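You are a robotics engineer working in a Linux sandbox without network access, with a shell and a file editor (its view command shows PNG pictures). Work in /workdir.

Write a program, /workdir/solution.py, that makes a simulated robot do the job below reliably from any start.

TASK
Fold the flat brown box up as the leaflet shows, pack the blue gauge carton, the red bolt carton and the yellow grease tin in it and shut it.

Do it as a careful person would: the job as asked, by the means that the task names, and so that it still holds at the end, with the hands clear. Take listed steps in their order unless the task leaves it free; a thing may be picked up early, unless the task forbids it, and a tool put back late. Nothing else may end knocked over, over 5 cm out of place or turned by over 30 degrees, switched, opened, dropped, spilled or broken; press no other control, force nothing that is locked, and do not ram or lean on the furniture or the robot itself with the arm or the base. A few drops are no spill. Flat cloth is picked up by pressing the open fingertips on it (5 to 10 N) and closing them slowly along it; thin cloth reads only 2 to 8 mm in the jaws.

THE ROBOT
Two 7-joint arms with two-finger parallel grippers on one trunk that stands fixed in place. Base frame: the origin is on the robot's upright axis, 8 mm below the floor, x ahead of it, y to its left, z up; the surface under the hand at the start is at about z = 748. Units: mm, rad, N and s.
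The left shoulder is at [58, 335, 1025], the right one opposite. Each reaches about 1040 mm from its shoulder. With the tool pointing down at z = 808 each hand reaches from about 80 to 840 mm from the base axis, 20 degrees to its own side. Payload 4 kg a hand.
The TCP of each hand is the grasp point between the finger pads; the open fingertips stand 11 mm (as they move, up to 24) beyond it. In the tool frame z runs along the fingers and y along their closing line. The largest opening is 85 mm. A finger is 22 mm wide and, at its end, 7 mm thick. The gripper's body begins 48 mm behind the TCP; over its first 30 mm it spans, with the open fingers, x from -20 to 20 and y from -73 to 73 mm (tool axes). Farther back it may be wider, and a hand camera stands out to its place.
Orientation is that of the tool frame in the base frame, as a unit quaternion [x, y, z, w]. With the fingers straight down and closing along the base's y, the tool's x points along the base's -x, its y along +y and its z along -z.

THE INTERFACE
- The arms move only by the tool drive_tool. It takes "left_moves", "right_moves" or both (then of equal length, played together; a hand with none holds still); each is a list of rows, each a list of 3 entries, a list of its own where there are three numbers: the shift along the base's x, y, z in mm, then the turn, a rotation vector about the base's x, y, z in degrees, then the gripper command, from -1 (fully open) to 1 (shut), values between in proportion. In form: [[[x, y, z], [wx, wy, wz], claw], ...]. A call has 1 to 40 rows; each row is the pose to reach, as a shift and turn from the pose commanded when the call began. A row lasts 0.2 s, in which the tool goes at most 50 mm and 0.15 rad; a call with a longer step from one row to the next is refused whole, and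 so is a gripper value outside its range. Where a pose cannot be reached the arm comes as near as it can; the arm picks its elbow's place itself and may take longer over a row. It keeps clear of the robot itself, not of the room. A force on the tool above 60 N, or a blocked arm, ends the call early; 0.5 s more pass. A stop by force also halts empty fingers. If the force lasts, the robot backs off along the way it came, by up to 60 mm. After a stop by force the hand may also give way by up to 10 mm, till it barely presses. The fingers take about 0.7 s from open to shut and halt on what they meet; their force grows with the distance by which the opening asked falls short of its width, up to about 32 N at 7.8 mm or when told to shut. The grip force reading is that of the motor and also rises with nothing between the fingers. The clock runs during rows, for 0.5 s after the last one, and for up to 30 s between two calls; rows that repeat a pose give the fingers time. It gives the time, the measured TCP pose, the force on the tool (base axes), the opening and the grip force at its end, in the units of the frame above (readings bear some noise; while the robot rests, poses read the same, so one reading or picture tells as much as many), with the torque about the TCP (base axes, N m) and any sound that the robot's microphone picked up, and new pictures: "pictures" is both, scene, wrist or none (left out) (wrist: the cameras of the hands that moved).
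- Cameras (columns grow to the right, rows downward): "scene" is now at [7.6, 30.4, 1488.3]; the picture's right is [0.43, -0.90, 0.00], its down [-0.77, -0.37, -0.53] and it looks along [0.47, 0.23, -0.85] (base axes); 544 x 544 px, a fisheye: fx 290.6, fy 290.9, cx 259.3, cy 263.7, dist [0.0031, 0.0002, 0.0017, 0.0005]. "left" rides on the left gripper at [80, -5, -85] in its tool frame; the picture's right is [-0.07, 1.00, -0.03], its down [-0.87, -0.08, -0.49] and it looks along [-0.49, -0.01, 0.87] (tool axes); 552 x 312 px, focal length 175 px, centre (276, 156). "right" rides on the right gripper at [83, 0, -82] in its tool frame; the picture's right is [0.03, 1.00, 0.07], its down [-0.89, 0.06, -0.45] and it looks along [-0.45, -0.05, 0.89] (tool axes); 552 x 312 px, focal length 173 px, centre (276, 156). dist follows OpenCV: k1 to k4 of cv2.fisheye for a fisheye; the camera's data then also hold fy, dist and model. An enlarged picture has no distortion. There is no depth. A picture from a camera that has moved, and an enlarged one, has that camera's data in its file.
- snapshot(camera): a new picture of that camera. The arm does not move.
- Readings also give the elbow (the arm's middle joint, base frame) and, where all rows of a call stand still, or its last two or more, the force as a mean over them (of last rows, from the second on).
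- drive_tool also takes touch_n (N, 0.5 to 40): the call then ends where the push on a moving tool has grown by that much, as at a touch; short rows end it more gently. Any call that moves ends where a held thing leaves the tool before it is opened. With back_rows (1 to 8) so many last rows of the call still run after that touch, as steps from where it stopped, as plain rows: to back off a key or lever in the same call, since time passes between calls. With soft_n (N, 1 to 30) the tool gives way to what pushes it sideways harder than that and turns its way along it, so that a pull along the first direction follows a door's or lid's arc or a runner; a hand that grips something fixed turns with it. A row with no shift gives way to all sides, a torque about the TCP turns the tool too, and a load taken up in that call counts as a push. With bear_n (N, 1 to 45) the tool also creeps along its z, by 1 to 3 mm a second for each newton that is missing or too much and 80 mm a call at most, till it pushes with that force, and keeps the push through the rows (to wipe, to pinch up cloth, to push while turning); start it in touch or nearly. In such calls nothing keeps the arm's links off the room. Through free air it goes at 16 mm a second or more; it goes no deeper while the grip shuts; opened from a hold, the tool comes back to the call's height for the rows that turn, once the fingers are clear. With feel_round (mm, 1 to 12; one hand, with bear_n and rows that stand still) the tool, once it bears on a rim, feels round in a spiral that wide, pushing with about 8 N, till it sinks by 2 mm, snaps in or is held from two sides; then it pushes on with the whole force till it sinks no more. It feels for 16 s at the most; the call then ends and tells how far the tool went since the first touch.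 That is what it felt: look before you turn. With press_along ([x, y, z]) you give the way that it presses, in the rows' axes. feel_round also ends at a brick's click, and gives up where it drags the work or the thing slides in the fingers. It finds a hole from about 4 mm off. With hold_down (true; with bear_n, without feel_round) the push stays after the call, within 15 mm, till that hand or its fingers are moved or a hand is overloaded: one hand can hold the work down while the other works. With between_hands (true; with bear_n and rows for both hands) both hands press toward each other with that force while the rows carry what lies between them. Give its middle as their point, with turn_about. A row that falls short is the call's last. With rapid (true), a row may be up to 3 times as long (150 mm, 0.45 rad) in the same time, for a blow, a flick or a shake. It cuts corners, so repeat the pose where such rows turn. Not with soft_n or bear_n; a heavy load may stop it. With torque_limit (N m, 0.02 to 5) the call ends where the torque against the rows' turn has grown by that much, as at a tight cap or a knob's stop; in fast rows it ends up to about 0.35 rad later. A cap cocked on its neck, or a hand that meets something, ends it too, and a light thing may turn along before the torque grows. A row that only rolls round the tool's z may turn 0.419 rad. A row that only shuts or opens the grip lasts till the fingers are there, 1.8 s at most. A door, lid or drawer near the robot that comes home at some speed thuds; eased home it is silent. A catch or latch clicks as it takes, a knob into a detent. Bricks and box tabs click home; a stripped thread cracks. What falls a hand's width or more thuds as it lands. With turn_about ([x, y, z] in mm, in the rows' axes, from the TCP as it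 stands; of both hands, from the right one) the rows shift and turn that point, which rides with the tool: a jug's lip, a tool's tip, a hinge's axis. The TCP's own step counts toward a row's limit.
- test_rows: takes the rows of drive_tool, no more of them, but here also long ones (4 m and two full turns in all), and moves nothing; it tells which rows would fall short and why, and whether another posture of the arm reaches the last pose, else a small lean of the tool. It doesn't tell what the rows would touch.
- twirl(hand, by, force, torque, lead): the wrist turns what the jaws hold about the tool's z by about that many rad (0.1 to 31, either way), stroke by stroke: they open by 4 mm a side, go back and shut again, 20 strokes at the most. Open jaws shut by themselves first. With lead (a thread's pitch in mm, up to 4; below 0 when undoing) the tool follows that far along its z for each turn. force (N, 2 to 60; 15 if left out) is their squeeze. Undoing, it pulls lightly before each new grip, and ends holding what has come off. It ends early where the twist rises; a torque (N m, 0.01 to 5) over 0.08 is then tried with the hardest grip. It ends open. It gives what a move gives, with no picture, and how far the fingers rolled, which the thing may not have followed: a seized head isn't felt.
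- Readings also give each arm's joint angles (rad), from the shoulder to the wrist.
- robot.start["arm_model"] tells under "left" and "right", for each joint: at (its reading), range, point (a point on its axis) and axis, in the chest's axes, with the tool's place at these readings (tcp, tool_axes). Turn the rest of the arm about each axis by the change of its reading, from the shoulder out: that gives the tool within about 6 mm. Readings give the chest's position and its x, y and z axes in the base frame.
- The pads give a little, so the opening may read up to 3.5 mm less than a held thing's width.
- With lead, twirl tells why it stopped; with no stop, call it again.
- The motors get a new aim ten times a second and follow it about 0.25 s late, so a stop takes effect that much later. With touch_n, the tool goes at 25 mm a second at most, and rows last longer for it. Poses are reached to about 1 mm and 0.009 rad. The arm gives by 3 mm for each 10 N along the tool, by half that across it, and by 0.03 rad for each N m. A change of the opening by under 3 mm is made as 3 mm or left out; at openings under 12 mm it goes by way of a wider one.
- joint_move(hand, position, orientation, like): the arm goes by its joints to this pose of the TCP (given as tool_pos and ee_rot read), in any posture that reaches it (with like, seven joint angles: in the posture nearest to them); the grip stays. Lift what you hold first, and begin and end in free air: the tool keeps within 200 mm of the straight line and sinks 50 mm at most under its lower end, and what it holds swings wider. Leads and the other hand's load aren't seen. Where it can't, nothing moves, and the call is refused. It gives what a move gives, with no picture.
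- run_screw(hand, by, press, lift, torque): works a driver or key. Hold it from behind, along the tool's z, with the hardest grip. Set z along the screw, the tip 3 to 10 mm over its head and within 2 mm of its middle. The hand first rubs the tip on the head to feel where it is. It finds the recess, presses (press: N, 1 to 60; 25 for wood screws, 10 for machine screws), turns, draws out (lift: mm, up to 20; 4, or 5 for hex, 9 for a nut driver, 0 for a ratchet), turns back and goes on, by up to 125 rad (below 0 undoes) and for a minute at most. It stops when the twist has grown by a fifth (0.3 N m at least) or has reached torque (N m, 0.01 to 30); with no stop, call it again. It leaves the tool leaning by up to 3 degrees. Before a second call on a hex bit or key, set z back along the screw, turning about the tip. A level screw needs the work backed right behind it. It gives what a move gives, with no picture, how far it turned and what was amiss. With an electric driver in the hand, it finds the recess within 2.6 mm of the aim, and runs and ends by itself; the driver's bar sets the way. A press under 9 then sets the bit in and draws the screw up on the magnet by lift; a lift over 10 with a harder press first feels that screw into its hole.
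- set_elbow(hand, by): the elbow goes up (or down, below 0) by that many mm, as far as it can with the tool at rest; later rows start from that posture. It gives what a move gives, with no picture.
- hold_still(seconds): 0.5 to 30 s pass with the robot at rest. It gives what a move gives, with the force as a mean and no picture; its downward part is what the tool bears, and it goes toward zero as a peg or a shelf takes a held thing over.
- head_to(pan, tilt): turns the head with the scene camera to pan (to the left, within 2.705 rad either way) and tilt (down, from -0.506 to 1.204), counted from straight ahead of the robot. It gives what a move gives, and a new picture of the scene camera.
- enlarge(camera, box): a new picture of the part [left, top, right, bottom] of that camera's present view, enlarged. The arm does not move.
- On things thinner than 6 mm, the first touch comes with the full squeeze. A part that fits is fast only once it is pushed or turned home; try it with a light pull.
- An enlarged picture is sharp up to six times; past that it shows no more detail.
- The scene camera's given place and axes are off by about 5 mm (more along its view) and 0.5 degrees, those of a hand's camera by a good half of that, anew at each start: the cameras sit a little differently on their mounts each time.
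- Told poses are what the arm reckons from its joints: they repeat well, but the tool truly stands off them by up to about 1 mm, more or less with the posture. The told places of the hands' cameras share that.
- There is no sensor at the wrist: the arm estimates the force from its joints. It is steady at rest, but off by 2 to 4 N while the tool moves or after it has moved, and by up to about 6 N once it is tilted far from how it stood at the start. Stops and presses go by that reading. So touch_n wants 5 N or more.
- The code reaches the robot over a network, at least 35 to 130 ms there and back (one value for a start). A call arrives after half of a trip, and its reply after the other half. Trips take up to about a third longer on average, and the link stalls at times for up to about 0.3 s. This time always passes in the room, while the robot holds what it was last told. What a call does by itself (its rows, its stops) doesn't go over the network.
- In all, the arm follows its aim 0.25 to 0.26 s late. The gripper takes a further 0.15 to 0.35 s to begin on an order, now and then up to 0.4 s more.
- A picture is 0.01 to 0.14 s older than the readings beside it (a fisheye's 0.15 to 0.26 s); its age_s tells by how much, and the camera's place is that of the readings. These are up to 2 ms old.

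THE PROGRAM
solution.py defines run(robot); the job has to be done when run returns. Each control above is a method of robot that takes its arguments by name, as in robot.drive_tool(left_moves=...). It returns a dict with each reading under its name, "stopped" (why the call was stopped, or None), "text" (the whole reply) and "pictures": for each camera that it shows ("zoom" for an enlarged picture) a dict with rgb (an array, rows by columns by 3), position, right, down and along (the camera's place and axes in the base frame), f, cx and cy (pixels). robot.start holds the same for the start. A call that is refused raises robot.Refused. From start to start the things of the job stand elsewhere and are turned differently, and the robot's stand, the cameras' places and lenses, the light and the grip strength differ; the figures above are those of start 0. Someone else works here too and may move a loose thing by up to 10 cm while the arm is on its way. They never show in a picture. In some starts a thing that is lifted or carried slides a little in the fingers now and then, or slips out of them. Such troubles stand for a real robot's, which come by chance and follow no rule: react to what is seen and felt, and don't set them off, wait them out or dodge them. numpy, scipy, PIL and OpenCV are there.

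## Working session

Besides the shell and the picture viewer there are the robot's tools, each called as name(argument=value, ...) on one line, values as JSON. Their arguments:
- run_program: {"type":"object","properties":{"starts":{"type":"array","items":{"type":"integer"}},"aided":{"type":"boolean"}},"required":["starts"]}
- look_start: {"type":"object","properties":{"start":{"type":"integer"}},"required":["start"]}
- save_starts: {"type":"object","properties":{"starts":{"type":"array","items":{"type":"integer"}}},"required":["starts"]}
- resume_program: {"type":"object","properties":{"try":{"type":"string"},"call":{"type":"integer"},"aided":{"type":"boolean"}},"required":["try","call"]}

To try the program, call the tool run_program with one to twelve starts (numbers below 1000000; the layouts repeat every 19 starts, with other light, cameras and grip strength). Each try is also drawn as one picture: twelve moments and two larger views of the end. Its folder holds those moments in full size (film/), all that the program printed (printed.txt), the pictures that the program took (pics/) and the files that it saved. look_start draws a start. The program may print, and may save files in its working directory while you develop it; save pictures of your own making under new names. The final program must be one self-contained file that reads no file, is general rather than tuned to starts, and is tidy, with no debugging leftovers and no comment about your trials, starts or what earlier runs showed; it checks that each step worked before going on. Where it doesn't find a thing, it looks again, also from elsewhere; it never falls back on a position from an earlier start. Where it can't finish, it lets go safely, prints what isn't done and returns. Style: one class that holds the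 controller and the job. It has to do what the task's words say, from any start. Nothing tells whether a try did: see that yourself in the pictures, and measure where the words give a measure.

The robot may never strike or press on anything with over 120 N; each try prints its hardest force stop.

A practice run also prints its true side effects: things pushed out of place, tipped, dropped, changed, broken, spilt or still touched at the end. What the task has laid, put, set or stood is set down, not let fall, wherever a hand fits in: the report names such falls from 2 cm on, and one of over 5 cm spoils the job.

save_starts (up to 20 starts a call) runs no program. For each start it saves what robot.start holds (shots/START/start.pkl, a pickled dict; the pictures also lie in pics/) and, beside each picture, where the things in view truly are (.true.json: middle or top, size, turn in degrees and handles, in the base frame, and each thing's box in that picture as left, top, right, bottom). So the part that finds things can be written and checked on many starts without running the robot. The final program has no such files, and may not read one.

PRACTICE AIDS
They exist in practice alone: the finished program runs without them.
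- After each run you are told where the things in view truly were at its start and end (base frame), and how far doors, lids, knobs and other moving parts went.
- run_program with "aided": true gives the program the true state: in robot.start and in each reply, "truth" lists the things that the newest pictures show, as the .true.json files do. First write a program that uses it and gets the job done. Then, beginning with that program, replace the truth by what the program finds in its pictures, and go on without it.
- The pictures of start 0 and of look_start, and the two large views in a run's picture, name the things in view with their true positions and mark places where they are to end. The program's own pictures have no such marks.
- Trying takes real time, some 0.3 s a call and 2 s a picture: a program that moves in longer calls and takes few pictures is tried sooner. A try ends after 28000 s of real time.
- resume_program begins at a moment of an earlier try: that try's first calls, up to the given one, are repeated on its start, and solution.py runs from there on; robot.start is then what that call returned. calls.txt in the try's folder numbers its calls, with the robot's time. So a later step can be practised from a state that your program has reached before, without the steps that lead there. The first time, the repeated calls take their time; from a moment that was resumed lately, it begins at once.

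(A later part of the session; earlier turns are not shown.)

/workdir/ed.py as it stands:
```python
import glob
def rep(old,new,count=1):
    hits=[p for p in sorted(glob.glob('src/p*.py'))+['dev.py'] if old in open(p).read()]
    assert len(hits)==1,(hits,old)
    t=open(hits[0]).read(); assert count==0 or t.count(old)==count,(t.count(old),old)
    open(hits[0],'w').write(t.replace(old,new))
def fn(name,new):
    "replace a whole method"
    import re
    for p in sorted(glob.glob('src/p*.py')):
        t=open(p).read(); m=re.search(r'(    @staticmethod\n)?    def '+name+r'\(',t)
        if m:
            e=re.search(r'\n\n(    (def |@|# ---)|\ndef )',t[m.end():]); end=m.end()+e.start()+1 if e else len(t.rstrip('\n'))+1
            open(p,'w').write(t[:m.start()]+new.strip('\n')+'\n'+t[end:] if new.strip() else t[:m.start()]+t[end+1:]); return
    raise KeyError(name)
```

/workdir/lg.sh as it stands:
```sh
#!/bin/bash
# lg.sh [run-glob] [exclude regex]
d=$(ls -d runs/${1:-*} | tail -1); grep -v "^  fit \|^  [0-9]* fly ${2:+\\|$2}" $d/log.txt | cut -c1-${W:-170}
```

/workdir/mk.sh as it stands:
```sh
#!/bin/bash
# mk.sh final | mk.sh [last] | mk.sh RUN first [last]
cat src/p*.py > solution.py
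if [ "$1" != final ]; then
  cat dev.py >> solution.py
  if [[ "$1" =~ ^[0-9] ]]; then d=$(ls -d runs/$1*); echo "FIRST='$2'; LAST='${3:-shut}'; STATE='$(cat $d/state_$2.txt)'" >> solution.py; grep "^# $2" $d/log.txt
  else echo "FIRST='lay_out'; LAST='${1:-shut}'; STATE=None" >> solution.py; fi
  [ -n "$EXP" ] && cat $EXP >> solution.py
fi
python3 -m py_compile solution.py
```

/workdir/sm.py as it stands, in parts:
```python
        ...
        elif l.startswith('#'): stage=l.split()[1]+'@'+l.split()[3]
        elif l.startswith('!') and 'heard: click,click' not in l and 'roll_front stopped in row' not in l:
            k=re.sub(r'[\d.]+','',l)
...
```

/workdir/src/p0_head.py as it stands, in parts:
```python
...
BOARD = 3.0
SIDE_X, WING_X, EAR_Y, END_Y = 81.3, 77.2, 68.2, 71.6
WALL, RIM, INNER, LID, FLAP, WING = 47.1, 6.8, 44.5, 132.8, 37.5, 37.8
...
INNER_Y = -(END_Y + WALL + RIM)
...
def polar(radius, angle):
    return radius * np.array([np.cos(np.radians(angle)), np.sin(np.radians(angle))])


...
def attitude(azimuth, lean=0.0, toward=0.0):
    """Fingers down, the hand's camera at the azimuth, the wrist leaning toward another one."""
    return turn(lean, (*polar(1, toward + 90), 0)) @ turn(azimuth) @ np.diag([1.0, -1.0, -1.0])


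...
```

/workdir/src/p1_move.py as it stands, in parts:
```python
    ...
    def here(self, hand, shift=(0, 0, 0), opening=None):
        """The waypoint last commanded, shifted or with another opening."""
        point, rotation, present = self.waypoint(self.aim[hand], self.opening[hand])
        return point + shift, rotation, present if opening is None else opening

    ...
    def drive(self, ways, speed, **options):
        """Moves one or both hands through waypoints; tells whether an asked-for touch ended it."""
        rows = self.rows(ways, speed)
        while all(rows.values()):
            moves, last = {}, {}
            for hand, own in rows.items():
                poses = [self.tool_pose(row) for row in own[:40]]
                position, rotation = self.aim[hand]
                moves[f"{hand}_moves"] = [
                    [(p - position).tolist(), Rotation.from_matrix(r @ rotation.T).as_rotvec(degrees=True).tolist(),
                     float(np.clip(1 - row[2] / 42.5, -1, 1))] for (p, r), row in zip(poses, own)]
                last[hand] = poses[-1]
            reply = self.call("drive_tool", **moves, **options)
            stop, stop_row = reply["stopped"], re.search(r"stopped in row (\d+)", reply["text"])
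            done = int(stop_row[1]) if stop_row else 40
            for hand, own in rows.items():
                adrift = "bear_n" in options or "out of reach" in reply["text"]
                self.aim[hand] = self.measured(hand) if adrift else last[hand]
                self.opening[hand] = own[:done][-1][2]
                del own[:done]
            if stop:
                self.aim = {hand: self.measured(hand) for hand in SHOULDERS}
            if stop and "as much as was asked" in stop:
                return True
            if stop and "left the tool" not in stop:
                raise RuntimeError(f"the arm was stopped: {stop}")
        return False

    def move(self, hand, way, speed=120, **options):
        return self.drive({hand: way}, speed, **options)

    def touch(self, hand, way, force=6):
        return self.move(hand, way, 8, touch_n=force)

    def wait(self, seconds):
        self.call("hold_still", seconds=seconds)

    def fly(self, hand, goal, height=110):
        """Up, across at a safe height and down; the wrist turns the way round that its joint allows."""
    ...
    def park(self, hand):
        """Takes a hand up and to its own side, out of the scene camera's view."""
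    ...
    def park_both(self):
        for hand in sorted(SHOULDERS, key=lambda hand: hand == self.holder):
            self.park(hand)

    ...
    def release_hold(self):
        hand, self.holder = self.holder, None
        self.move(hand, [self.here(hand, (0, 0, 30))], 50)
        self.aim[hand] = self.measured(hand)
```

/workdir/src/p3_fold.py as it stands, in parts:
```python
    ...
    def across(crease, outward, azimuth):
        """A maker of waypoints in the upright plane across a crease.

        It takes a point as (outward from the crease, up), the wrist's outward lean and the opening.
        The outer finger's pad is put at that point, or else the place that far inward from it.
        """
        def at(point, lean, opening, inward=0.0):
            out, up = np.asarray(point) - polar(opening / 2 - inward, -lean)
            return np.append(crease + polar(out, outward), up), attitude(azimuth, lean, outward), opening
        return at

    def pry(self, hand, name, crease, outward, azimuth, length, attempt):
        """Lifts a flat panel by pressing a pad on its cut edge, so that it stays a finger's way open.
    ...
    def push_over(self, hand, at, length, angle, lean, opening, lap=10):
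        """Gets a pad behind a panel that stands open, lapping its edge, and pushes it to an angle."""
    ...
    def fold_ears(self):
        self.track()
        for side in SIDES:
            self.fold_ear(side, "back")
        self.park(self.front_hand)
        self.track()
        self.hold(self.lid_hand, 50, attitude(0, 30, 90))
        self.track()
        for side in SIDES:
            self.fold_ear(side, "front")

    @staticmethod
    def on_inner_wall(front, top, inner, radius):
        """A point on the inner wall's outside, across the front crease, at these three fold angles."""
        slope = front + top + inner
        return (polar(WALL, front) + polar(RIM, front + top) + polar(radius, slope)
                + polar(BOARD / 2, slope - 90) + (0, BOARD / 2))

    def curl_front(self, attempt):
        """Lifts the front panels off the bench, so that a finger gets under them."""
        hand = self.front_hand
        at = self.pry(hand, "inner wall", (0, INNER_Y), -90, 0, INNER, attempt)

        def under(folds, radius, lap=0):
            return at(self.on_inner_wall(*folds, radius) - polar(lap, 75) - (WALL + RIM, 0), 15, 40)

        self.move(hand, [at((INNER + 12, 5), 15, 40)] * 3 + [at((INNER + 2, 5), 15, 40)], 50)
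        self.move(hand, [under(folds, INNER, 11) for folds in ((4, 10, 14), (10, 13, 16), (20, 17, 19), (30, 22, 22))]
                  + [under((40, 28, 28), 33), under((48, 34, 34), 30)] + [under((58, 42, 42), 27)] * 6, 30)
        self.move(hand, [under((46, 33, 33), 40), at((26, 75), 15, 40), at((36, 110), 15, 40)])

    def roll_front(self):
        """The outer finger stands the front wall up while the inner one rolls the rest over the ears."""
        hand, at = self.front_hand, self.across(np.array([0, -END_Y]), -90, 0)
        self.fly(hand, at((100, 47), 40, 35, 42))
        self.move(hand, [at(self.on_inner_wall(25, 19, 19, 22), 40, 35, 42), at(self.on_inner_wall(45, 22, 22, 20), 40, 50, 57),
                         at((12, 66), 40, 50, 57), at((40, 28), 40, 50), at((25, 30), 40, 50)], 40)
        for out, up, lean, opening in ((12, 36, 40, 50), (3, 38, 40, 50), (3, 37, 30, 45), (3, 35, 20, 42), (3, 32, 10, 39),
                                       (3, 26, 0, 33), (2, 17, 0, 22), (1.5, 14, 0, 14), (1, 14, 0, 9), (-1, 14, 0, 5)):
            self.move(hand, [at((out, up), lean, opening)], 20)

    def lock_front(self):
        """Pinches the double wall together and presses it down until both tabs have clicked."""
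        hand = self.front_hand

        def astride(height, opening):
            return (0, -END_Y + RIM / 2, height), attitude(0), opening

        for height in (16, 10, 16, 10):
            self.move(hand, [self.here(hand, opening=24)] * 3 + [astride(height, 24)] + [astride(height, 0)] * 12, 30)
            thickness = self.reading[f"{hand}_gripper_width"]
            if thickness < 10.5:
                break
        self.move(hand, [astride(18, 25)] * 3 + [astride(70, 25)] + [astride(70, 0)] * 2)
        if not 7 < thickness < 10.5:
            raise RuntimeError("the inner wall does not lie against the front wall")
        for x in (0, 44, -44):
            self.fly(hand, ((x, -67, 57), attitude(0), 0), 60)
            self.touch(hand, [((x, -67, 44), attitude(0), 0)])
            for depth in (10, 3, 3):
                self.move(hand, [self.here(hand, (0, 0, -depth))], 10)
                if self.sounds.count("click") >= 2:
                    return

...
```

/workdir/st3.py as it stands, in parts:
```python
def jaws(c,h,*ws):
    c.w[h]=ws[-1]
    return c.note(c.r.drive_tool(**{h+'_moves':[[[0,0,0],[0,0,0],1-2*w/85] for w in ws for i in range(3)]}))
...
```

```bash
cd /workdir
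python3 - <<'E'
from ed import *
fn('on_inner_wall','')
fn('curl_front','''
    def curl_front(self, attempt):
        """Creases the front panels: the wall up against the sides, then the rest over its top."""
        hand = self.front_hand
        at = self.pry(hand, "inner wall", (0, INNER_Y), -90, 0, INNER, attempt)

        def pushing(front, bend, lap=14):
            slope = front + bend
            edge = polar(WALL, front) + polar(RIM, front + bend / 2) + polar(INNER, slope) + polar(BOARD / 2, slope - 90)
            return at(edge - polar(lap, max(slope, 65)) + (-WALL - RIM, BOARD / 2), 25, 34)

        self.move(hand, [at((INNER + 12, 6), 25, 34)] * 3 + [at((INNER - 6, 6), 25, 34)], 50)
        self.move(hand, [pushing(front, 22) for front in range(6, 91, 12)] + [pushing(92, bend) for bend in range(30, 101, 10)], 40)
        self.wait(8)
        self.move(hand, [pushing(85, 75), pushing(68, 60), pushing(48, 52), pushing(45, 50, -10)], 60)
''')
fn('roll_front','''
    def roll_front(self):
        """The outer finger stands the front wall up while the inner one rolls the rest over the ears."""
        hand, at = self.front_hand, self.across(np.array([50, -END_Y]), -90, 0)
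        way = [at((out, up), lean, opening) for out, up, lean, opening in (
            (85, 36, 40, 50), (25, 33, 40, 50), (12, 36, 40, 50), (3, 38, 40, 50), (3, 26, 40, 50), (3, 26, 30, 45),
            (3, 26, 20, 41), (3, 25, 10, 37), (3, 24, 0, 32), (2, 17, 0, 22), (1.5, 14, 0, 14))]
        self.fly(hand, way[0])
        self.move(hand, way[:2], 40)
        for waypoint in way[2:]:
            self.move(hand, [waypoint], 20)
        for height in (16, 10, 16, 10, 16):
            self.move(hand, [at((8.6, height), 0, 24)] * 3 + [at((1.6, height), 0, 10)] * 12, 30)
            if 8 < self.reading[f"{hand}_gripper_width"] < 11.2:
                return
        raise RuntimeError("the inner wall does not lie against the front wall")
''')
fn('lock_front','''
    def lock_front(self):
        """While the front hand keeps the double wall together, the other presses its tabs home."""
        hand, rotation = self.lid_hand, attitude(90, 12, 180)
        self.release_hold()
        self.fly(hand, ((-60, 30, 90), rotation, 0), 90)
        self.move(hand, [((-60, -67, 62), rotation, 0)])
        self.touch(hand, [((-60, -67, 44), rotation, 0)])
        for depth in (6, 4, 3, 3):
            self.move(hand, [self.here(hand, (0, 0, -depth))], 10)
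            if self.sounds.count("click") >= 2:
                break
        self.move(hand, [((-60, -67, 62), rotation, 0), ((-60, 30, 90), rotation, 0)])
''')
rep('''            self.park(self.front_hand)
            return self.sounds.count("click") >= 2''','''            self.move(self.front_hand, [self.here(self.front_hand, opening=30)] * 4)
            self.park_both()
            return self.sounds.count("click") >= 2''')
rep('''            if stop and "left the tool" not in stop:
                raise RuntimeError(f"the arm was stopped: {stop}")
''','''            if stop and "left the tool" not in stop:
                raise RuntimeError(f"the arm was stopped: {stop}")
            rows = self.rows(rows, speed)
''')
E
./mk.sh 046_start1 fold_front fold_front; ./lg.sh 046_start0 | sed -n '/grip yellow/,$p'; grep -n "" runs/046_start0/calls.txt | tail -8 | cut -c1-300
```

```text
runs/046_start18/log.txt:# fold_front call 109 t 307.8
* grip yellow grease tin ('right',[5.4,15.0,10.0,43.1])
* 269 yellow [1.6,-0.2] [-3.6,-3.9] 
  270 pick_up r [263.7,-43.7,33.4] F [1,0,1] [-1,-1,0] w 56.0   
  271 pick_up r [263.9,-43.4,6.3] F [-1,2,1] [-1,-1,0] w 56.0   
  272 jaws 49.1 50.0 1.9
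  273 jaws 48.8 50.0 1.0
  274 jaws 48.5 50.0 2.2
  275 jaws 48.2 50.0 30.4
! TXT 276 fly stopped in row 3 (right hand): the held thing left the tool; the commanded pose is now the measured one
! Gave up: row 1 steps farther than a row can; nothing moved. Not done: pack the articles,shut the lid.
# end 276 728.8 Ls=89 LFe=90 LBe=83 F=89 T=84 I=95 B=32 Lw=94 Rw=94 Fl=45 box=[495,-55,750],-2,0 Rs=89 RFe=90 RBe=83 Lid=7
269:269 715.8 s snapshot
270:270 717.2 s drive_tool
271:271 719.9 s drive_tool
272:272 721.7 s drive_tool
273:273 723.7 s drive_tool
274:274 725.6 s drive_tool
275:275 727.4 s drive_tool
276:276 728.8 s drive_toolcat: runs/046_start1: Is a directory
cat: runs/046_start13: Is a directory
grep: runs/046_start1: Is a directory
grep: runs/046_start13: Is a directory
```

resume_program(try="046_start1", call=110, aided=true)

```text
start 1: the program ran to its end; ended at 330 s after 5 calls; force stops 1, the hardest at 88 N; side effects: none; picture: runs/048_start1/film.png
truly, at the start (base frame, mm): flat brown box middle [441.0, 189.0, 748.0], turned -19.0 degrees; blue gauge carton middle [592.0, -16.0, 757.0], turned -127.0 degrees; flat brown box inside top [442.0, 191.0, 750.0], turned -19.0 degrees; red bolt carton middle [546.0, -117.0, 756.0], turned 85.0 degrees; yellow grease tin middle [660.0, 103.0, 757.0], turned -50.0 degrees; red tray middle [534.0, -251.0, 762.0], turned -81.0 degrees; steel knurled nut middle [552.0, -385.0, 885.0], turned -18.0 degrees; lantern handle middle [593.0, -398.0, 894.0], turned -18.0 degrees; flat brown box right front ear middle [509.0, 63.0, 748.0], turned to -0.0 degrees (shut 90.0, open 0.0); flat brown box back wall middle [472.0, 279.0, 748.0], turned to -0.0 degrees (shut 90.0, open 0.0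); flat brown box lid middle [500.0, 364.0, 748.0], turned to 0.0 degrees (shut 90.0, open 0.0); flat brown box left back ear middle [372.0, 312.0, 748.0], turned to 0.0 degrees (shut 90.0, open 0.0); lantern hood middle [593.0, -398.0, 848.0], turned -18.0 degrees; flat brown box inner wall middle [393.0, 48.0, 748.0], turned to 0.0 degrees (shut 90.0, open 0.0); flat brown box left lid wing middle [412.0, 398.0, 748.0], turned to 0.0 degrees (shut 90.0, open 0.0); steel knurled nut middle [634.0, -411.0, 885.0], turned -18.0 degrees
truly, at the end (base frame, mm): flat brown box middle [418.0, 73.0, 748.0], turned -5.0 degrees; blue gauge carton middle [592.0, -16.0, 757.0], turned -127.0 degrees; flat brown box inside top [418.0, 75.0, 750.0], turned -5.0 degrees; red bolt carton middle [546.0, -117.0, 756.0], turned 85.0 degrees; yellow grease tin middle [660.0, 103.0, 757.0], turned -50.0 degrees; steel knurled nut middle [552.0, -385.0, 885.0], turned -18.0 degrees; lantern handle middle [593.0, -398.0, 894.0], turned -18.0 degrees; flat brown box lid flap middle [443.0, 343.0, 748.0], turned to 0.0 degrees (shut 90.0, open 0.0); lantern hood middle [593.0, -398.0, 848.0], turned -18.0 degrees; flat brown box left lid wing middle [341.0, 269.0, 748.0], turned to 0.1 degrees (shut 90.0, open 0.0); flat brown box lid middle [435.0, 257.0, 748.0], turned to -0.0 degrees (shut 90.0, open 0.0); steel knurled nut middle [634.0, -411.0, 885.0], turned -18.0 degrees; flat brown box right lid wing middle [530.0, 252.0, 748.0], turned to 0.2 degrees (shut 90.0, open 0.0); orange lantern middle [586.0, -420.0, 820.0], turned -18.0 degrees; flat brown box left back ear middle [365.0, 150.0, 776.0], turned to 83.2 degrees (shut 90.0, open 0.0); flat brown box back wall middle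 [427.0, 168.0, 748.0], turned to 0.0 degrees (shut 90.0, open 0.0)
truly, parts that move: flat brown box right front ear turns from 90 (shut) to 0 (open) degrees: -0 at the start, -8 to 138.8 on the way, 80.3 at the end; flat brown box back wall turns from 90 (shut) to 0 (open) degrees: -0 at the start, -0.6 to -0 on the way, 0 at the end; flat brown box lid turns from 90 (shut) to 0 (open) degrees: 0 at the start, 0 to 0.2 on the way, -0 at the end; flat brown box left back ear turns from 90 (shut) to 0 (open) degrees: 0 at the start, -11 to 143.1 on the way, 83.2 at the end; flat brown box inner wall turns from 90 (shut) to 0 (open) degrees: 0 at the start, 0 to 0 on the way, -0 at the end; flat brown box left lid wing turns from 90 (shut) to 0 (open) degrees: 0 at the start, 0 to 0.1 on the way, 0.1 at the end; flat brown box lid flap turns from 90 (shut) to 0 (open) degrees: 0 at the start, 0 to 0 on the way, 0 at the end; flat brown box left side turns from 90 (shut) to 0 (open) degrees: -0 at the start, -0 to 139.8 on the way, 78.6 at the end
```

```bash
cd /workdir && ./lg.sh "" " pry "
```

```text
# fold_front call 109 t 320.1
* 110 track [-4.3,-6.3,1.6] -179.8
! TXT 111 fly stopped in row 3 (left hand): the force on the tool passed its limit at 88 N (the readings are from after the stop); the commanded pose is now the measured 
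! lock the front wall: the arm was stopped: stopped in row 3 (left hand): the force on the tool passed its limit at 88 N (the readings are from after the stop); the comma
  112 locked l [4.5,-55.6,1.3] F [0,0,2] [1,0,0] w 30.4   
  114 release_hold r [23.1,434.8,248.7] F [-1,0,-1] [2,0,0] w 0.0   
! lock the front wall: not yet done
! Gave up: could not lock the front wall. Not done: roll and lock the front wall,raise the back wall,fold the lid's flap and wings,pack the articles,shut the lid.
# end 114 329.5 Ls=79 Rs=79 LFe=82 RFe=80 LBe=83 RBe=82 F=0 B=0 Lid=0 Lw=0 Rw=0 box=[418,73,748],-5,0 Fl=0
```

```bash
cd /workdir && sed -i 's|d=$(ls -d runs/$1\*);|d=$(ls -d runs/$1* \| head -1);|' mk.sh && ./mk.sh 046_start1 fold_front fold_front
```

```text
# fold_front call 110 t 320.1
```

resume_program(try="046_start1", call=110, aided=true)

```text
start 1: the program ran to its end; ended at 418 s after 43 calls; force stops 0; side effects: none; picture: runs/049_start1/film.png
truly, at the start (base frame, mm): flat brown box middle [441.0, 189.0, 748.0], turned -19.0 degrees; blue gauge carton middle [592.0, -16.0, 757.0], turned -127.0 degrees; flat brown box inside top [442.0, 191.0, 750.0], turned -19.0 degrees; red bolt carton middle [546.0, -117.0, 756.0], turned 85.0 degrees; yellow grease tin middle [660.0, 103.0, 757.0], turned -50.0 degrees; red tray middle [534.0, -251.0, 762.0], turned -81.0 degrees; steel knurled nut middle [552.0, -385.0, 885.0], turned -18.0 degrees; lantern handle middle [593.0, -398.0, 894.0], turned -18.0 degrees; flat brown box right front ear middle [509.0, 63.0, 748.0], turned to -0.0 degrees (shut 90.0, open 0.0); flat brown box back wall middle [472.0, 279.0, 748.0], turned to -0.0 degrees (shut 90.0, open 0.0); flat brown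 box lid middle [500.0, 364.0, 748.0], turned to 0.0 degrees (shut 90.0, open 0.0); flat brown box left back ear middle [372.0, 312.0, 748.0], turned to 0.0 degrees (shut 90.0, open 0.0); lantern hood middle [593.0, -398.0, 848.0], turned -18.0 degrees; flat brown box inner wall middle [393.0, 48.0, 748.0], turned to 0.0 degrees (shut 90.0, open 0.0); flat brown box left lid wing middle [412.0, 398.0, 748.0], turned to 0.0 degrees (shut 90.0, open 0.0); steel knurled nut middle [634.0, -411.0, 885.0], turned -18.0 degrees
truly, at the end (base frame, mm): flat brown box middle [418.0, 73.0, 748.0], turned -5.0 degrees; blue gauge carton middle [592.0, -16.0, 757.0], turned -127.0 degrees; flat brown box inside top [418.0, 75.0, 750.0], turned -5.0 degrees; red bolt carton middle [546.0, -117.0, 756.0], turned 85.0 degrees; yellow grease tin middle [660.0, 103.0, 757.0], turned -50.0 degrees; steel knurled nut middle [552.0, -385.0, 885.0], turned -18.0 degrees; lantern handle middle [593.0, -398.0, 894.0], turned -18.0 degrees; lantern hood middle [593.0, -398.0, 848.0], turned -18.0 degrees; flat brown box lid flap middle [442.0, 343.0, 748.0], turned to 0.0 degrees (shut 90.0, open 0.0); flat brown box lid middle [434.0, 258.0, 748.0], turned to 0.0 degrees (shut 90.0, open 0.0); flat brown box left lid wing middle [340.0, 269.0, 748.0], turned to 0.1 degrees (shut 90.0, open 0.0); orange lantern middle [586.0, -420.0, 820.0], turned -18.0 degrees; red tray middle [534.0, -251.0, 762.0], turned -81.0 degrees; flat brown box right lid wing middle [529.0, 253.0, 748.0], turned to 0.2 degrees (shut 90.0, open 0.0); flat brown box left back ear middle [369.0, 149.0, 772.0], turned to 83.1 degrees (shut 90.0, open 0.0); flat brown box back wall middle [427.0, 168.0, 748.0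], turned to -0.0 degrees (shut 90.0, open 0.0)
truly, parts that move: flat brown box right front ear turns from 90 (shut) to 0 (open) degrees: -0 at the start, -0 to 93.1 on the way, 89.6 at the end; flat brown box back wall turns from 90 (shut) to 0 (open) degrees: -0 at the start, -0.7 to -0 on the way, -0 at the end; flat brown box lid turns from 90 (shut) to 0 (open) degrees: 0 at the start, 0 to 0 on the way, 0 at the end; flat brown box left back ear turns from 90 (shut) to 0 (open) degrees: 0 at the start, 0 to 83.2 on the way, 83.1 at the end; flat brown box inner wall turns from 90 (shut) to 0 (open) degrees: 0 at the start, 0 to 121.8 on the way, 100.7 at the end; flat brown box left lid wing turns from 90 (shut) to 0 (open) degrees: 0 at the start, 0 to 0.1 on the way, 0.1 at the end; flat brown box right back ear turns from 90 (shut) to 0 (open) degrees: 82.4 at the start, 82.4 to 82.4 on the way, 82.4 at the end; flat brown box left side turns from 90 (shut) to 0 (open) degrees: 78.6 at the start, 78.4 to 88.8 on the way, 88.8 at the end
```

```bash
cd /workdir && ./lg.sh "" " pry "
```

```text
# fold_front call 110 t 320.1
* 111 track [-0.3,-0.1,-0.5] -0.0
  124 curl_front r [0.5,-147.2,12.2] F [1,1,0] [0,4,34] w 33.6   
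  125 curl_front r [1.3,-19.9,58.4] F [2,-3,7] [0,4,34] w 34.4 Ls=78 Rs=78 LFe=93 RFe=92 F=91 T=13 I=76  
  127 curl_front r [0.2,-87.9,101.9] F [1,0,-1] [0,4,34] w 33.6 Ls=80 Rs=80 LFe=82 RFe=80 F=52 T=9 I=43  
  130 roll_front r [50.8,-77.9,50.1] F [0,-2,-1] [0,4,34] w 49.6 Ls=79 Rs=78 LFe=88 RFe=88 F=85 T=12 I=53  
  131 roll_front r [51.0,-65.4,53.5] F [-1,-2,-2] [0,4,34] w 49.6 LFe=90 RFe=90 F=89 I=52  
  132 roll_front r [50.8,-56.0,55.5] F [-3,-1,-1] [0,4,34] w 49.6 LFe=92 RFe=92 F=91 I=53  
  133 roll_front r [51.1,-55.6,44.3] F [0,1,3] [0,4,34] w 50.0 LFe=89 RFe=89 F=87 T=16 I=70 box=[419,73,748],-5,0  
  134 roll_front r [51.1,-54.0,42.2] F [-1,2,8] [0,3,33] w 45.1 LFe=90 RFe=91 F=89 T=12 I=82  
  135 roll_front r [51.1,-53.6,40.2] F [-2,2,9] [0,3,33] w 41.6 Ls=80 Rs=80 LFe=91 RFe=92 F=91 I=90  
  136 roll_front r [51.3,-53.9,38.9] F [-3,0,17] [1,3,33] w 38.0 Ls=81 Rs=81 LFe=92 T=15 I=96  
  137 roll_front r [51.4,-56.1,36.5] F [-3,-1,19] [1,4,33] w 34.0 Ls=82 Rs=82 LFe=90 RFe=90 F=89 T=17 I=105  
  138 roll_front r [51.4,-59.1,35.4] F [-5,-3,30] [1,4,33] w 26.9 Ls=83 Rs=83 F=90 T=18 I=112  
  139 roll_front r [51.3,-61.9,35.3] F [-5,-2,33] [1,4,33] w 22.1 Ls=84 Rs=84 T=22 I=117  
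  140 roll_front r [52.4,-67.2,25.5] F [0,0,14] [0,4,33] w 10.7 Ls=87 Rs=87 T=53 I=122  
  141 release_hold l [-1.1,50.5,18.9] F [1,2,-1] [0,0,11] w 0.0 Ls=88 Rs=88 T=56 I=121  
  143 lock_front l [-60.3,-67.4,60.7] F [1,2,0] [1,2,6] w 0.0 T=59 I=119  
  144 lock_front l [-60.4,-67.2,53.5] F [2,0,2] [1,1,0] w 0.0  STOP 
  145 lock_front l [-60.4,-67.4,52.5] F [-2,2,13] [1,1,0] w 0.0   
  146 lock_front l [-60.4,-67.6,51.8] F [-3,3,21] [2,0,-1] w 0.0 T=64 I=115 box=[419,73,749],-5,0  
  147 lock_front l [-60.1,-67.6,51.3] F [-2,4,27] [2,-1,-1] w 0.0 T=70 I=110 B=-1  
  148 lock_front l [-60.0,-67.5,50.5] F [-4,6,31] [2,-1,-1] w 0.0 Ls=89 Rs=89 T=79 I=101 box=[419,73,749],-5,1  
! TXT 149 lock_front heard: click,click
  149 lock_front l [-59.9,30.2,89.1] F [1,0,-1] [0,0,1] w 0.0 T=80 B=0 box=[418,73,748],-5,0  
  150 locked r [52.1,-67.7,19.7] F [0,-1,2] [1,0,-1] w 30.4 T=78  
! The box is folded,packed and shut.
# end 153 417.5 Ls=89 Rs=89 LFe=90 RFe=90 LBe=83 RBe=82 F=90 T=78 I=101 B=0 Lid=0 box=[418,73,748],-5,0 Lw=0 Fl=0 Rw=0
```

```bash
cd /workdir && python3 - <<'E'
from ed import *
fn('curl_front','''
    def curl_front(self, attempt):
        """Creases the front wall up against the sides, then its top by a push close beyond it."""
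        hand = self.front_hand
        at = self.pry(hand, "inner wall", (0, INNER_Y), -90, 0, INNER, attempt)

        def pushing(front, top, lap):
            slope = front + top + 14
            edge = polar(WALL, front) + polar(RIM, front + top) + polar(INNER, slope) + polar(BOARD / 2, slope - 90)
            return at(edge - polar(lap, max(slope, 65)) + (-WALL - RIM, BOARD / 2), 25, 42)

        self.move(hand, [at((INNER + 12, 6), 25, 42)] * 3 + [at((INNER - 6, 6), 25, 42)], 50)
        self.move(hand, [pushing(front, 8, 14) for front in range(6, 79, 12)] + [pushing(88, 8, 36)], 40)
        self.move(hand, [pushing(92, top, 36) for top in range(15, 106, 10)], 15)
        self.wait(8)
        self.move(hand, [pushing(88, 75, 36), pushing(70, 50, 25), pushing(48, 40, 14), pushing(45, 38, -10)], 60)
''')
E
./mk.sh 046_start1 fold_front fold_front
```

```text
# fold_front call 110 t 320.1
```

resume_program(try="046_start1", call=110, aided=true)

```text
start 1: the program ran to its end; ended at 416 s after 40 calls; force stops 0; side effects: none; picture: runs/050_start1/film.png
truly, at the start (base frame, mm): flat brown box middle [441.0, 189.0, 748.0], turned -19.0 degrees; blue gauge carton middle [592.0, -16.0, 757.0], turned -127.0 degrees; flat brown box inside top [442.0, 191.0, 750.0], turned -19.0 degrees; red bolt carton middle [546.0, -117.0, 756.0], turned 85.0 degrees; yellow grease tin middle [660.0, 103.0, 757.0], turned -50.0 degrees; red tray middle [534.0, -251.0, 762.0], turned -81.0 degrees; steel knurled nut middle [552.0, -385.0, 885.0], turned -18.0 degrees; lantern handle middle [593.0, -398.0, 894.0], turned -18.0 degrees; flat brown box right front ear middle [509.0, 63.0, 748.0], turned to -0.0 degrees (shut 90.0, open 0.0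); flat brown box back wall middle [472.0, 279.0, 748.0], turned to -0.0 degrees (shut 90.0, open 0.0); flat brown box lid middle [500.0, 364.0, 748.0], turned to 0.0 degrees (shut 90.0, open 0.0); flat brown box left back ear middle [372.0, 312.0, 748.0], turned to 0.0 degrees (shut 90.0, open 0.0); lantern hood middle [593.0, -398.0, 848.0], turned -18.0 degrees; flat brown box inner wall middle [393.0, 48.0, 748.0], turned to 0.0 degrees (shut 90.0, open 0.0); flat brown box left lid wing middle [412.0, 398.0, 748.0], turned to 0.0 degrees (shut 90.0, open 0.0); steel knurled nut middle [634.0, -411.0, 885.0], turned -18.0 degrees
truly, at the end (base frame, mm): flat brown box middle [419.0, 73.0, 748.0], turned -5.0 degrees; blue gauge carton middle [592.0, -16.0, 757.0], turned -127.0 degrees; flat brown box inside top [419.0, 75.0, 750.0], turned -5.0 degrees; red bolt carton middle [546.0, -117.0, 756.0], turned 85.0 degrees; yellow grease tin middle [660.0, 103.0, 757.0], turned -50.0 degrees; steel knurled nut middle [552.0, -385.0, 885.0], turned -18.0 degrees; lantern handle middle [593.0, -398.0, 894.0], turned -18.0 degrees; lantern hood middle [593.0, -398.0, 848.0], turned -18.0 degrees; flat brown box lid flap middle [444.0, 343.0, 748.0], turned to 0.0 degrees (shut 90.0, open 0.0); flat brown box left lid wing middle [342.0, 269.0, 748.0], turned to 0.1 degrees (shut 90.0, open 0.0); flat brown box lid middle [436.0, 258.0, 748.0], turned to -0.0 degrees (shut 90.0, open 0.0); orange lantern middle [586.0, -420.0, 820.0], turned -18.0 degrees; red tray middle [534.0, -251.0, 762.0], turned -81.0 degrees; flat brown box right lid wing middle [531.0, 252.0, 748.0], turned to 0.2 degrees (shut 90.0, open 0.0); flat brown box left back ear middle [367.0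, 150.0, 775.0], turned to 83.1 degrees (shut 90.0, open 0.0); flat brown box back wall middle [428.0, 168.0, 748.0], turned to 0.0 degrees (shut 90.0, open 0.0)
truly, parts that move: flat brown box right front ear turns from 90 (shut) to 0 (open) degrees: -0 at the start, -0 to 115 on the way, 81 at the end; flat brown box back wall turns from 90 (shut) to 0 (open) degrees: -0 at the start, -0 to -0 on the way, 0 at the end; flat brown box lid turns from 90 (shut) to 0 (open) degrees: 0 at the start, 0 to 0 on the way, -0 at the end; flat brown box left back ear turns from 90 (shut) to 0 (open) degrees: 0 at the start, 0 to 83.2 on the way, 83.1 at the end; flat brown box inner wall turns from 90 (shut) to 0 (open) degrees: 0 at the start, 0 to 71.9 on the way, 39.3 at the end; flat brown box left lid wing turns from 90 (shut) to 0 (open) degrees: 0 at the start, 0 to 0.1 on the way, 0.1 at the end; flat brown box right back ear turns from 90 (shut) to 0 (open) degrees: 82.4 at the start, 82.4 to 82.4 on the way, 82.4 at the end; flat brown box left side turns from 90 (shut) to 0 (open) degrees: 78.6 at the start, 76 to 81.2 on the way, 81.2 at the end
```

```bash
cd /workdir && ./lg.sh "" " pry "; ./mk.sh 046_start18 fold_front fold_front
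```

```text
# fold_front call 110 t 320.1
* 111 track [-0.3,-0.1,-0.5] -0.0
  124 curl_front r [0.0,-143.9,14.5] F [-1,-1,0] [0,4,34] w 41.6   
  125 curl_front r [1.2,-51.2,75.0] F [-2,-3,4] [0,4,34] w 42.0 Ls=78 Rs=78 LFe=88 RFe=88 F=83 T=19 I=23  
  126 curl_front r [1.2,-33.4,55.7] F [1,1,5] [0,4,34] w 43.3 Ls=76 Rs=77 LFe=113 RFe=115 F=95 T=35 I=29  
! TXT 128 curl_front stopped in row 3 (right hand): the held thing left the tool; the commanded pose is now the measured one
  129 curl_front r [1.1,-80.7,104.6] F [0,1,-2] [0,4,34] w 41.6 LFe=82 RFe=80 F=53 T=19 I=13 box=[419,73,748],-5,0  
  131 roll_front r [51.2,-78.5,48.5] F [-1,-4,0] [0,4,34] w 49.6 Rs=76 LFe=98 RFe=98 F=92 T=25 I=15  
  132 roll_front r [51.1,-65.2,52.1] F [-1,-1,1] [0,4,34] w 50.0 LFe=106 RFe=106 F=94 T=28 I=17  
  133 roll_front r [51.1,-56.7,53.6] F [0,-3,0] [0,4,34] w 50.4 LFe=107 RFe=107 T=30 I=19  
  134 roll_front r [51.1,-54.4,47.2] F [-1,-1,12] [0,4,34] w 50.8 LFe=108 RFe=108 T=38 I=28  
  135 roll_front r [51.0,-51.9,46.1] F [-2,0,17] [0,4,33] w 46.0 Ls=79 Rs=79 LFe=111 RFe=111 T=44 I=32  
  136 roll_front r [51.3,-51.8,45.7] F [-4,-3,23] [0,3,33] w 43.3 Ls=80 Rs=80 F=93 T=39 I=44  
  137 roll_front r [51.1,-52.0,44.0] F [-6,-2,29] [1,3,33] w 41.6 LFe=108 RFe=108 T=20 I=72  
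  138 roll_front r [52.3,-60.7,32.2] F [0,-5,16] [0,4,33] w 34.4 LFe=104 RFe=104 F=92 T=26 I=57  
  139 roll_front r [52.3,-61.8,30.0] F [-1,-5,24] [1,4,33] w 33.2 LFe=101 RFe=101 T=29  
  140 roll_front r [52.6,-62.6,29.7] F [-4,-2,28] [1,4,33] w 33.2 LFe=95 RFe=95 F=91 T=32 I=56  
  141 roll_front r [52.5,-64.4,29.6] F [-3,-1,25] [1,4,33] w 33.2 LFe=92 RFe=92 F=89 T=35  
  142 roll_front r [52.5,-63.0,29.3] F [-5,-3,34] [1,4,33] w 33.2 Ls=81 Rs=81 LFe=94 RFe=94 F=90 T=36  
  143 roll_front r [52.7,-64.4,29.4] F [-1,0,21] [1,4,33] w 33.2 LFe=92 RFe=92 F=88 T=38  
  144 roll_front r [52.6,-63.5,29.3] F [-4,-3,33] [1,4,33] w 33.2 LFe=93 RFe=93 F=89  
  145 roll_front r [52.6,-63.9,29.3] F [-1,-1,22] [1,4,33] w 33.2 LFe=92 RFe=92 F=88 T=39  
! lock the front wall: the inner wall does not lie against the front wall
  146 locked r [52.6,-66.0,26.7] F [-1,0,20] [1,4,33] w 34.9 LFe=89 RFe=89 F=86 T=38 I=60  
  147 park r [52.2,-66.5,19.1] F [-1,1,6] [1,4,33] w 52.5 LFe=94 RFe=94 F=91 T=33 I=67  
  149 release_hold l [-1.1,49.9,18.0] F [0,1,0] [0,0,2] w 0.0   
! lock the front wall: not yet done
! Gave up: could not lock the front wall. Not done: roll and lock the front wall,raise the back wall,fold the lid's flap and wings,pack the articles,shut the lid.
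# end 150 415.6 Ls=81 Rs=81 LFe=82 RFe=81 LBe=83 RBe=82 F=53 T=33 I=39 B=0 Lid=0 box=[419,73,748],-5,0 Lw=0 Rw=0 Fl=0
# fold_front call 109 t 307.8
```

resume_program(try="046_start18", call=109, aided=true)

```text
start 18: the program ran to its end; ended at 407 s after 42 calls; force stops 0; side effects: none; picture: runs/051_start18/film.png
truly, at the start (base frame, mm): flat brown box middle [449.0, 53.0, 750.0], turned 168.0 degrees; blue gauge carton middle [708.0, -129.0, 758.0], turned -98.0 degrees; flat brown box inside top [448.0, 52.0, 752.0], turned 168.0 degrees; red bolt carton middle [651.0, 134.0, 758.0], turned 115.0 degrees; yellow grease tin middle [701.0, 9.0, 759.0], turned 143.0 degrees; flat brown box left lid wing middle [503.0, -150.0, 750.0], turned to 0.0 degrees (shut 90.0, open 0.0); flat brown box left back ear middle [532.0, -61.0, 750.0], turned to 0.0 degrees (shut 90.0, open 0.0); flat brown box lid middle [411.0, -128.0, 750.0], turned to 0.0 degrees (shut 90.0, open 0.0); flat brown box back wall middle [429.0, -40.0, 750.0], turned to -0.0 degrees (shut 90.0, open 0.0); flat brown box lid flap middle [393.0, -212.0, 750.0], turned to 0.0 degrees (shut 90.0, open 0.0); flat brown box wall top middle [473.0, 173.0, 750.0], turned to -0.0 degrees (shut 90.0, open 0.0); flat brown box right front ear middle [366.0, 170.0, 750.0], turned to -0.0 degrees (shut 90.0, open 0.0); flat brown box inner wall middle [479.0, 199.0, 750.0], turned to 0.0 degrees (shut 90.0, open 0.0); flat brown box front wall middle [468.0, 147.0, 750.0], turned to -0.0 degrees (shut 90.0, open 0.0); flat brown box left side middle [551.0, 32.0, 750.0], turned to -0.0 degrees (shut 90.0, open 0.0); flat brown box right side middle [346.0, 75.0, 750.0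], turned to -0.0 degrees (shut 90.0, open 0.0)
truly, at the end (base frame, mm): flat brown box middle [480.0, 3.0, 750.0], turned 178.0 degrees; blue gauge carton middle [708.0, -129.0, 758.0], turned -98.0 degrees; flat brown box inside top [480.0, 2.0, 752.0], turned 178.0 degrees; red bolt carton middle [651.0, 134.0, 758.0], turned 115.0 degrees; yellow grease tin middle [701.0, 9.0, 759.0], turned 143.0 degrees; steel knurled nut middle [504.0, -553.0, 886.0], turned -97.0 degrees; lantern handle middle [499.0, -595.0, 896.0], turned -97.0 degrees; flat brown box lid flap middle [471.0, -267.0, 750.0], turned to 0.0 degrees (shut 90.0, open 0.0); lantern hood middle [499.0, -595.0, 850.0], turned -97.0 degrees; yellow towel middle [539.0, 515.0, 773.0], its own corners [[563.0, 522.0, 751.0], [615.0, 570.0, 766.0], [598.0, 571.0, 807.0], [486.0, 369.0, 757.0]], 23% lying open; steel knurled nut middle [494.0, -638.0, 886.0], turned -97.0 degrees; flat brown box right lid wing middle [379.0, -182.0, 750.0], turned to 0.0 degrees (shut 90.0, open 0.0); orange lantern middle [476.0, -593.0, 822.0], turned -97.0 degrees; flat brown box lid middle [473.0, -182.0, 750.0], turned to 0.0 degrees (shut 90.0, open 0.0); red tray middle [616.0, -371.0, 763.0], turned -105.0 degrees; flat brown box left lid wing middle [568.0, -188.0, 750.0], turned to 0.2 degrees (shut 90.0, open 0.0)
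truly, parts that move: flat brown box left lid wing turns from 90 (shut) to 0 (open) degrees: 0 at the start, 0 to 0.2 on the way, 0.2 at the end; flat brown box left back ear turns from 90 (shut) to 0 (open) degrees: 0 at the start, -6.1 to 139.9 on the way, 80.9 at the end; flat brown box lid turns from 90 (shut) to 0 (open) degrees: 0 at the start, -0.1 to 0.1 on the way, 0 at the end; flat brown box back wall turns from 90 (shut) to 0 (open) degrees: -0 at the start, -0.3 to 0.1 on the way, -0 at the end; flat brown box lid flap turns from 90 (shut) to 0 (open) degrees: 0 at the start, 0 to 0 on the way, 0 at the end; flat brown box wall top turns from 90 (shut) to 0 (open) degrees: -0 at the start, -0 to 130.7 on the way, 96.3 at the end; flat brown box right front ear turns from 90 (shut) to 0 (open) degrees: -0 at the start, -10.3 to 171.2 on the way, 115.1 at the end; flat brown box inner wall turns from 90 (shut) to 0 (open) degrees: 0 at the start, 0 to 105.5 on the way, 84.3 at the end
```

```bash
cd /workdir && ./lg.sh "" " pry "
```

```text
# fold_front call 109 t 307.9
* 110 track [-0.8,-0.3,-0.4] 0.3
  123 curl_front l [0.7,-141.8,14.3] F [1,-2,-1] [0,5,33] w 42.0 box=[477,11,750],179,0  
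  124 curl_front l [0.1,-49.0,72.6] F [3,-4,2] [0,5,33] w 42.0 Ls=78 LFe=88 RFe=88 F=86 T=13 I=16  
  125 curl_front l [0.7,-31.7,62.0] F [-2,-2,20] [-1,5,35] w 43.7 Ls=67 Rs=69 LFe=145 RFe=150 F=106 T=21  
! TXT 127 curl_front stopped in row 4 (left hand): the held thing left the tool; the commanded pose is now the measured one
  128 curl_front l [-0.1,-78.8,104.4] F [2,0,2] [-1,5,35] w 41.2 Ls=66 Rs=67 LFe=86 RFe=88 F=62 T=9 I=13 box=[478,11,750],179,0  
  130 roll_front l [50.2,-77.9,48.8] F [2,-2,1] [0,4,35] w 50.1 Ls=67 Rs=68 LFe=107 RFe=108 F=97 T=11 I=14 box=[478,12,750],179,0  
  131 roll_front l [50.0,-64.7,53.1] F [0,-5,1] [0,4,35] w 50.4 Ls=66 Rs=67 LFe=113 RFe=115 F=98 T=15 I=17  
  132 roll_front l [50.1,-56.5,54.2] F [2,-5,0] [0,5,35] w 50.7 LFe=117 RFe=119 F=99 I=18  
  133 roll_front l [50.1,-55.8,45.0] F [2,-3,6] [0,4,34] w 50.4 LFe=138 RFe=139 F=104 T=24 I=26  
  134 roll_front l [49.9,-55.4,40.1] F [1,-3,6] [0,4,35] w 45.6 Ls=65 Rs=65 LFe=148 RFe=149 F=108 T=39 I=27  
  135 roll_front l [50.4,-52.9,36.9] F [0,0,7] [0,4,34] w 42.0 Ls=63 Rs=63 LFe=161 RFe=161 F=109 T=58 I=25  
  136 roll_front l [50.1,-52.7,32.7] F [3,0,6] [0,4,34] w 37.2 Ls=62 Rs=62 LFe=168 RFe=168 T=80  
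  137 roll_front l [50.5,-54.7,27.2] F [1,1,3] [0,4,34] w 32.5 Ls=63 Rs=64 LFe=171 RFe=171 F=107 T=104 I=24  
  138 roll_front l [51.0,-59.6,21.4] F [0,-1,5] [0,4,34] w 22.4 Ls=64 LFe=166 RFe=167 F=91 T=125 I=22  
  139 roll_front l [50.8,-62.2,20.9] F [-3,-2,10] [1,4,34] w 20.7 LFe=165 RFe=165 F=87 T=131 I=20  
  140 roll_front l [50.0,-67.0,19.6] F [1,1,6] [1,3,34] w 11.2 Ls=65 Rs=66 LFe=138 RFe=138 F=88 T=72 I=106  
! TXT 141 roll_front heard: click,click
  141 roll_front l [50.0,-68.3,10.0] F [0,0,1] [0,3,34] w 9.5 LFe=126 RFe=125 T=83 I=98  
  142 release_hold r [-3.2,51.9,16.1] F [0,1,1] [0,1,1] w 0.0 box=[478,13,750],179,0  
  144 lock_front r [-59.9,-66.9,62.2] F [1,0,0] [0,1,2] w 0.0   
  145 lock_front r [-59.4,-67.2,51.3] F [1,-1,2] [0,0,1] w 0.0  STOP 
  146 lock_front r [-59.2,-67.4,50.1] F [-1,2,12] [1,0,0] w 0.0 T=88 I=94  
  147 lock_front r [-60.6,30.2,89.4] F [1,-2,0] [0,1,2] w 0.0 LFe=125  
  148 locked l [50.4,-68.2,9.9] F [1,1,2] [1,-2,1] w 30.5 Ls=67 RFe=117 F=65 T=95 I=85 box=[479,5,750],178,0  
! The box is folded,packed and shut.
# end 151 407.1 Ls=67 Rs=66 LFe=116 RFe=115 LBe=81 RBe=81 F=62 T=96 I=84 B=0 Lid=0 box=[480,3,750],178,0 Rw=0 Lw=0 Fl=0
```

```bash
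cd /workdir && python3 - <<'E'
from ed import *
fn('curl_front','''
    def curl_front(self, attempt):
        """Creases the front wall's top edge, holding the narrow rim and the inner wall flat in the jaws."""
        hand, at = self.front_hand, self.across(np.array([0, -END_Y]), -90, 0)

        def holding(front, top, opening=0, clear=3.5):
            point = polar(WALL, front) + polar(clear, front + top) + (0, BOARD / 2)
            return at(point, 90 - front - top, opening, opening / 2)

        self.pry(hand, "inner wall", (0, INNER_Y), -90, 0, INNER, attempt)
        self.push_over(hand, at, WALL + RIM + INNER - 1, 78, 10, 40, 18)
        self.move(hand, [holding(70, 20, 12)] + [holding(70, 20)] * 5, 30)
        self.move(hand, [holding(70 - 55 * part, 20 + 86 * part) for part in np.linspace(0, 1, 16)], 25)
        self.wait(8)
        self.move(hand, [holding(24, 84), holding(33, 62)] + [holding(33, 62, 30)] * 4 + [holding(33, 62, 30, 70)], 50)
''')
rep('''        It takes a point as (outward from the crease, up), the wrist's outward lean and the opening.
        The outer finger's pad is put at that point, or else the place that far inward from it.''','''        It takes a point as (outward from the crease, up), the wrist's outward lean and the opening.
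        The outer finger's pad is put at that point, or else the place so far inward from that pad.''')
rep('''(85, 36, 40, 50), (25, 33, 40, 50)''','''(100, 22, 40, 50), (60, 30, 40, 50), (25, 33, 40, 50)''')
rep('''way[:2], 40)
        for waypoint in way[2:]:''','''way[:3], 40)
        for waypoint in way[3:]:''')
E
./mk.sh 046_start18 fold_front fold_front
```

```text
# fold_front call 109 t 307.8
```

resume_program(try="046_start18", call=109, aided=true)

```text
start 18: the program ran to its end; ended at 410 s after 41 calls; force stops 0; side effects: none; picture: runs/052_start18/film.png
truly, at the start (base frame, mm): flat brown box middle [449.0, 53.0, 750.0], turned 168.0 degrees; blue gauge carton middle [708.0, -129.0, 758.0], turned -98.0 degrees; flat brown box inside top [448.0, 52.0, 752.0], turned 168.0 degrees; red bolt carton middle [651.0, 134.0, 758.0], turned 115.0 degrees; yellow grease tin middle [701.0, 9.0, 759.0], turned 143.0 degrees; flat brown box left lid wing middle [503.0, -150.0, 750.0], turned to 0.0 degrees (shut 90.0, open 0.0); flat brown box left back ear middle [532.0, -61.0, 750.0], turned to 0.0 degrees (shut 90.0, open 0.0); flat brown box lid middle [411.0, -128.0, 750.0], turned to 0.0 degrees (shut 90.0, open 0.0); flat brown box back wall middle [429.0, -40.0, 750.0], turned to -0.0 degrees (shut 90.0, open 0.0); flat brown box lid flap middle [393.0, -212.0, 750.0], turned to 0.0 degrees (shut 90.0, open 0.0); flat brown box wall top middle [473.0, 173.0, 750.0], turned to -0.0 degrees (shut 90.0, open 0.0); flat brown box right front ear middle [366.0, 170.0, 750.0], turned to -0.0 degrees (shut 90.0, open 0.0); flat brown box inner wall middle [479.0, 199.0, 750.0], turned to 0.0 degrees (shut 90.0, open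 0.0); flat brown box front wall middle [468.0, 147.0, 750.0], turned to -0.0 degrees (shut 90.0, open 0.0); flat brown box left side middle [551.0, 32.0, 750.0], turned to -0.0 degrees (shut 90.0, open 0.0); flat brown box right side middle [346.0, 75.0, 750.0], turned to -0.0 degrees (shut 90.0, open 0.0)
truly, at the end (base frame, mm): flat brown box middle [478.0, 13.0, 750.0], turned 179.0 degrees; blue gauge carton middle [708.0, -129.0, 758.0], turned -98.0 degrees; flat brown box inside top [478.0, 11.0, 752.0], turned 179.0 degrees; red bolt carton middle [651.0, 134.0, 758.0], turned 115.0 degrees; yellow grease tin middle [701.0, 9.0, 759.0], turned 143.0 degrees; steel knurled nut middle [504.0, -553.0, 886.0], turned -97.0 degrees; lantern handle middle [499.0, -595.0, 896.0], turned -97.0 degrees; flat brown box lid flap middle [474.0, -258.0, 750.0], turned to 0.0 degrees (shut 90.0, open 0.0); lantern hood middle [499.0, -595.0, 850.0], turned -97.0 degrees; yellow towel middle [539.0, 515.0, 773.0], its own corners [[563.0, 522.0, 751.0], [615.0, 570.0, 766.0], [598.0, 571.0, 807.0], [486.0, 369.0, 757.0]], 23% lying open; steel knurled nut middle [494.0, -638.0, 886.0], turned -97.0 degrees; flat brown box right lid wing middle [381.0, -174.0, 750.0], turned to 0.0 degrees (shut 90.0, open 0.0); orange lantern middle [476.0, -593.0, 822.0], turned -97.0 degrees; flat brown box lid middle [475.0, -172.0, 750.0], turned to 0.1 degrees (shut 90.0, open 0.0); red tray middle [616.0, -371.0, 763.0], turned -105.0 degrees; flat brown box left lid wing middle [570.0, -177.0, 750.0], turned to 0.2 degrees (shut 90.0, open 0.0)
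truly, parts that move: flat brown box left lid wing turns from 90 (shut) to 0 (open) degrees: 0 at the start, 0 to 0.2 on the way, 0.2 at the end; flat brown box left back ear turns from 90 (shut) to 0 (open) degrees: 0 at the start, 0 to 81 on the way, 81 at the end; flat brown box lid turns from 90 (shut) to 0 (open) degrees: 0 at the start, -0.1 to 0.1 on the way, 0.1 at the end; flat brown box back wall turns from 90 (shut) to 0 (open) degrees: -0 at the start, -0.3 to 0.1 on the way, -0 at the end; flat brown box lid flap turns from 90 (shut) to 0 (open) degrees: 0 at the start, 0 to 0 on the way, 0 at the end; flat brown box wall top turns from 90 (shut) to 0 (open) degrees: -0 at the start, -0 to 96.9 on the way, 80.2 at the end; flat brown box right front ear turns from 90 (shut) to 0 (open) degrees: -0 at the start, -0 to 99.5 on the way, 89.6 at the end; flat brown box inner wall turns from 90 (shut) to 0 (open) degrees: 0 at the start, 0 to 106.2 on the way, 98.8 at the end
```

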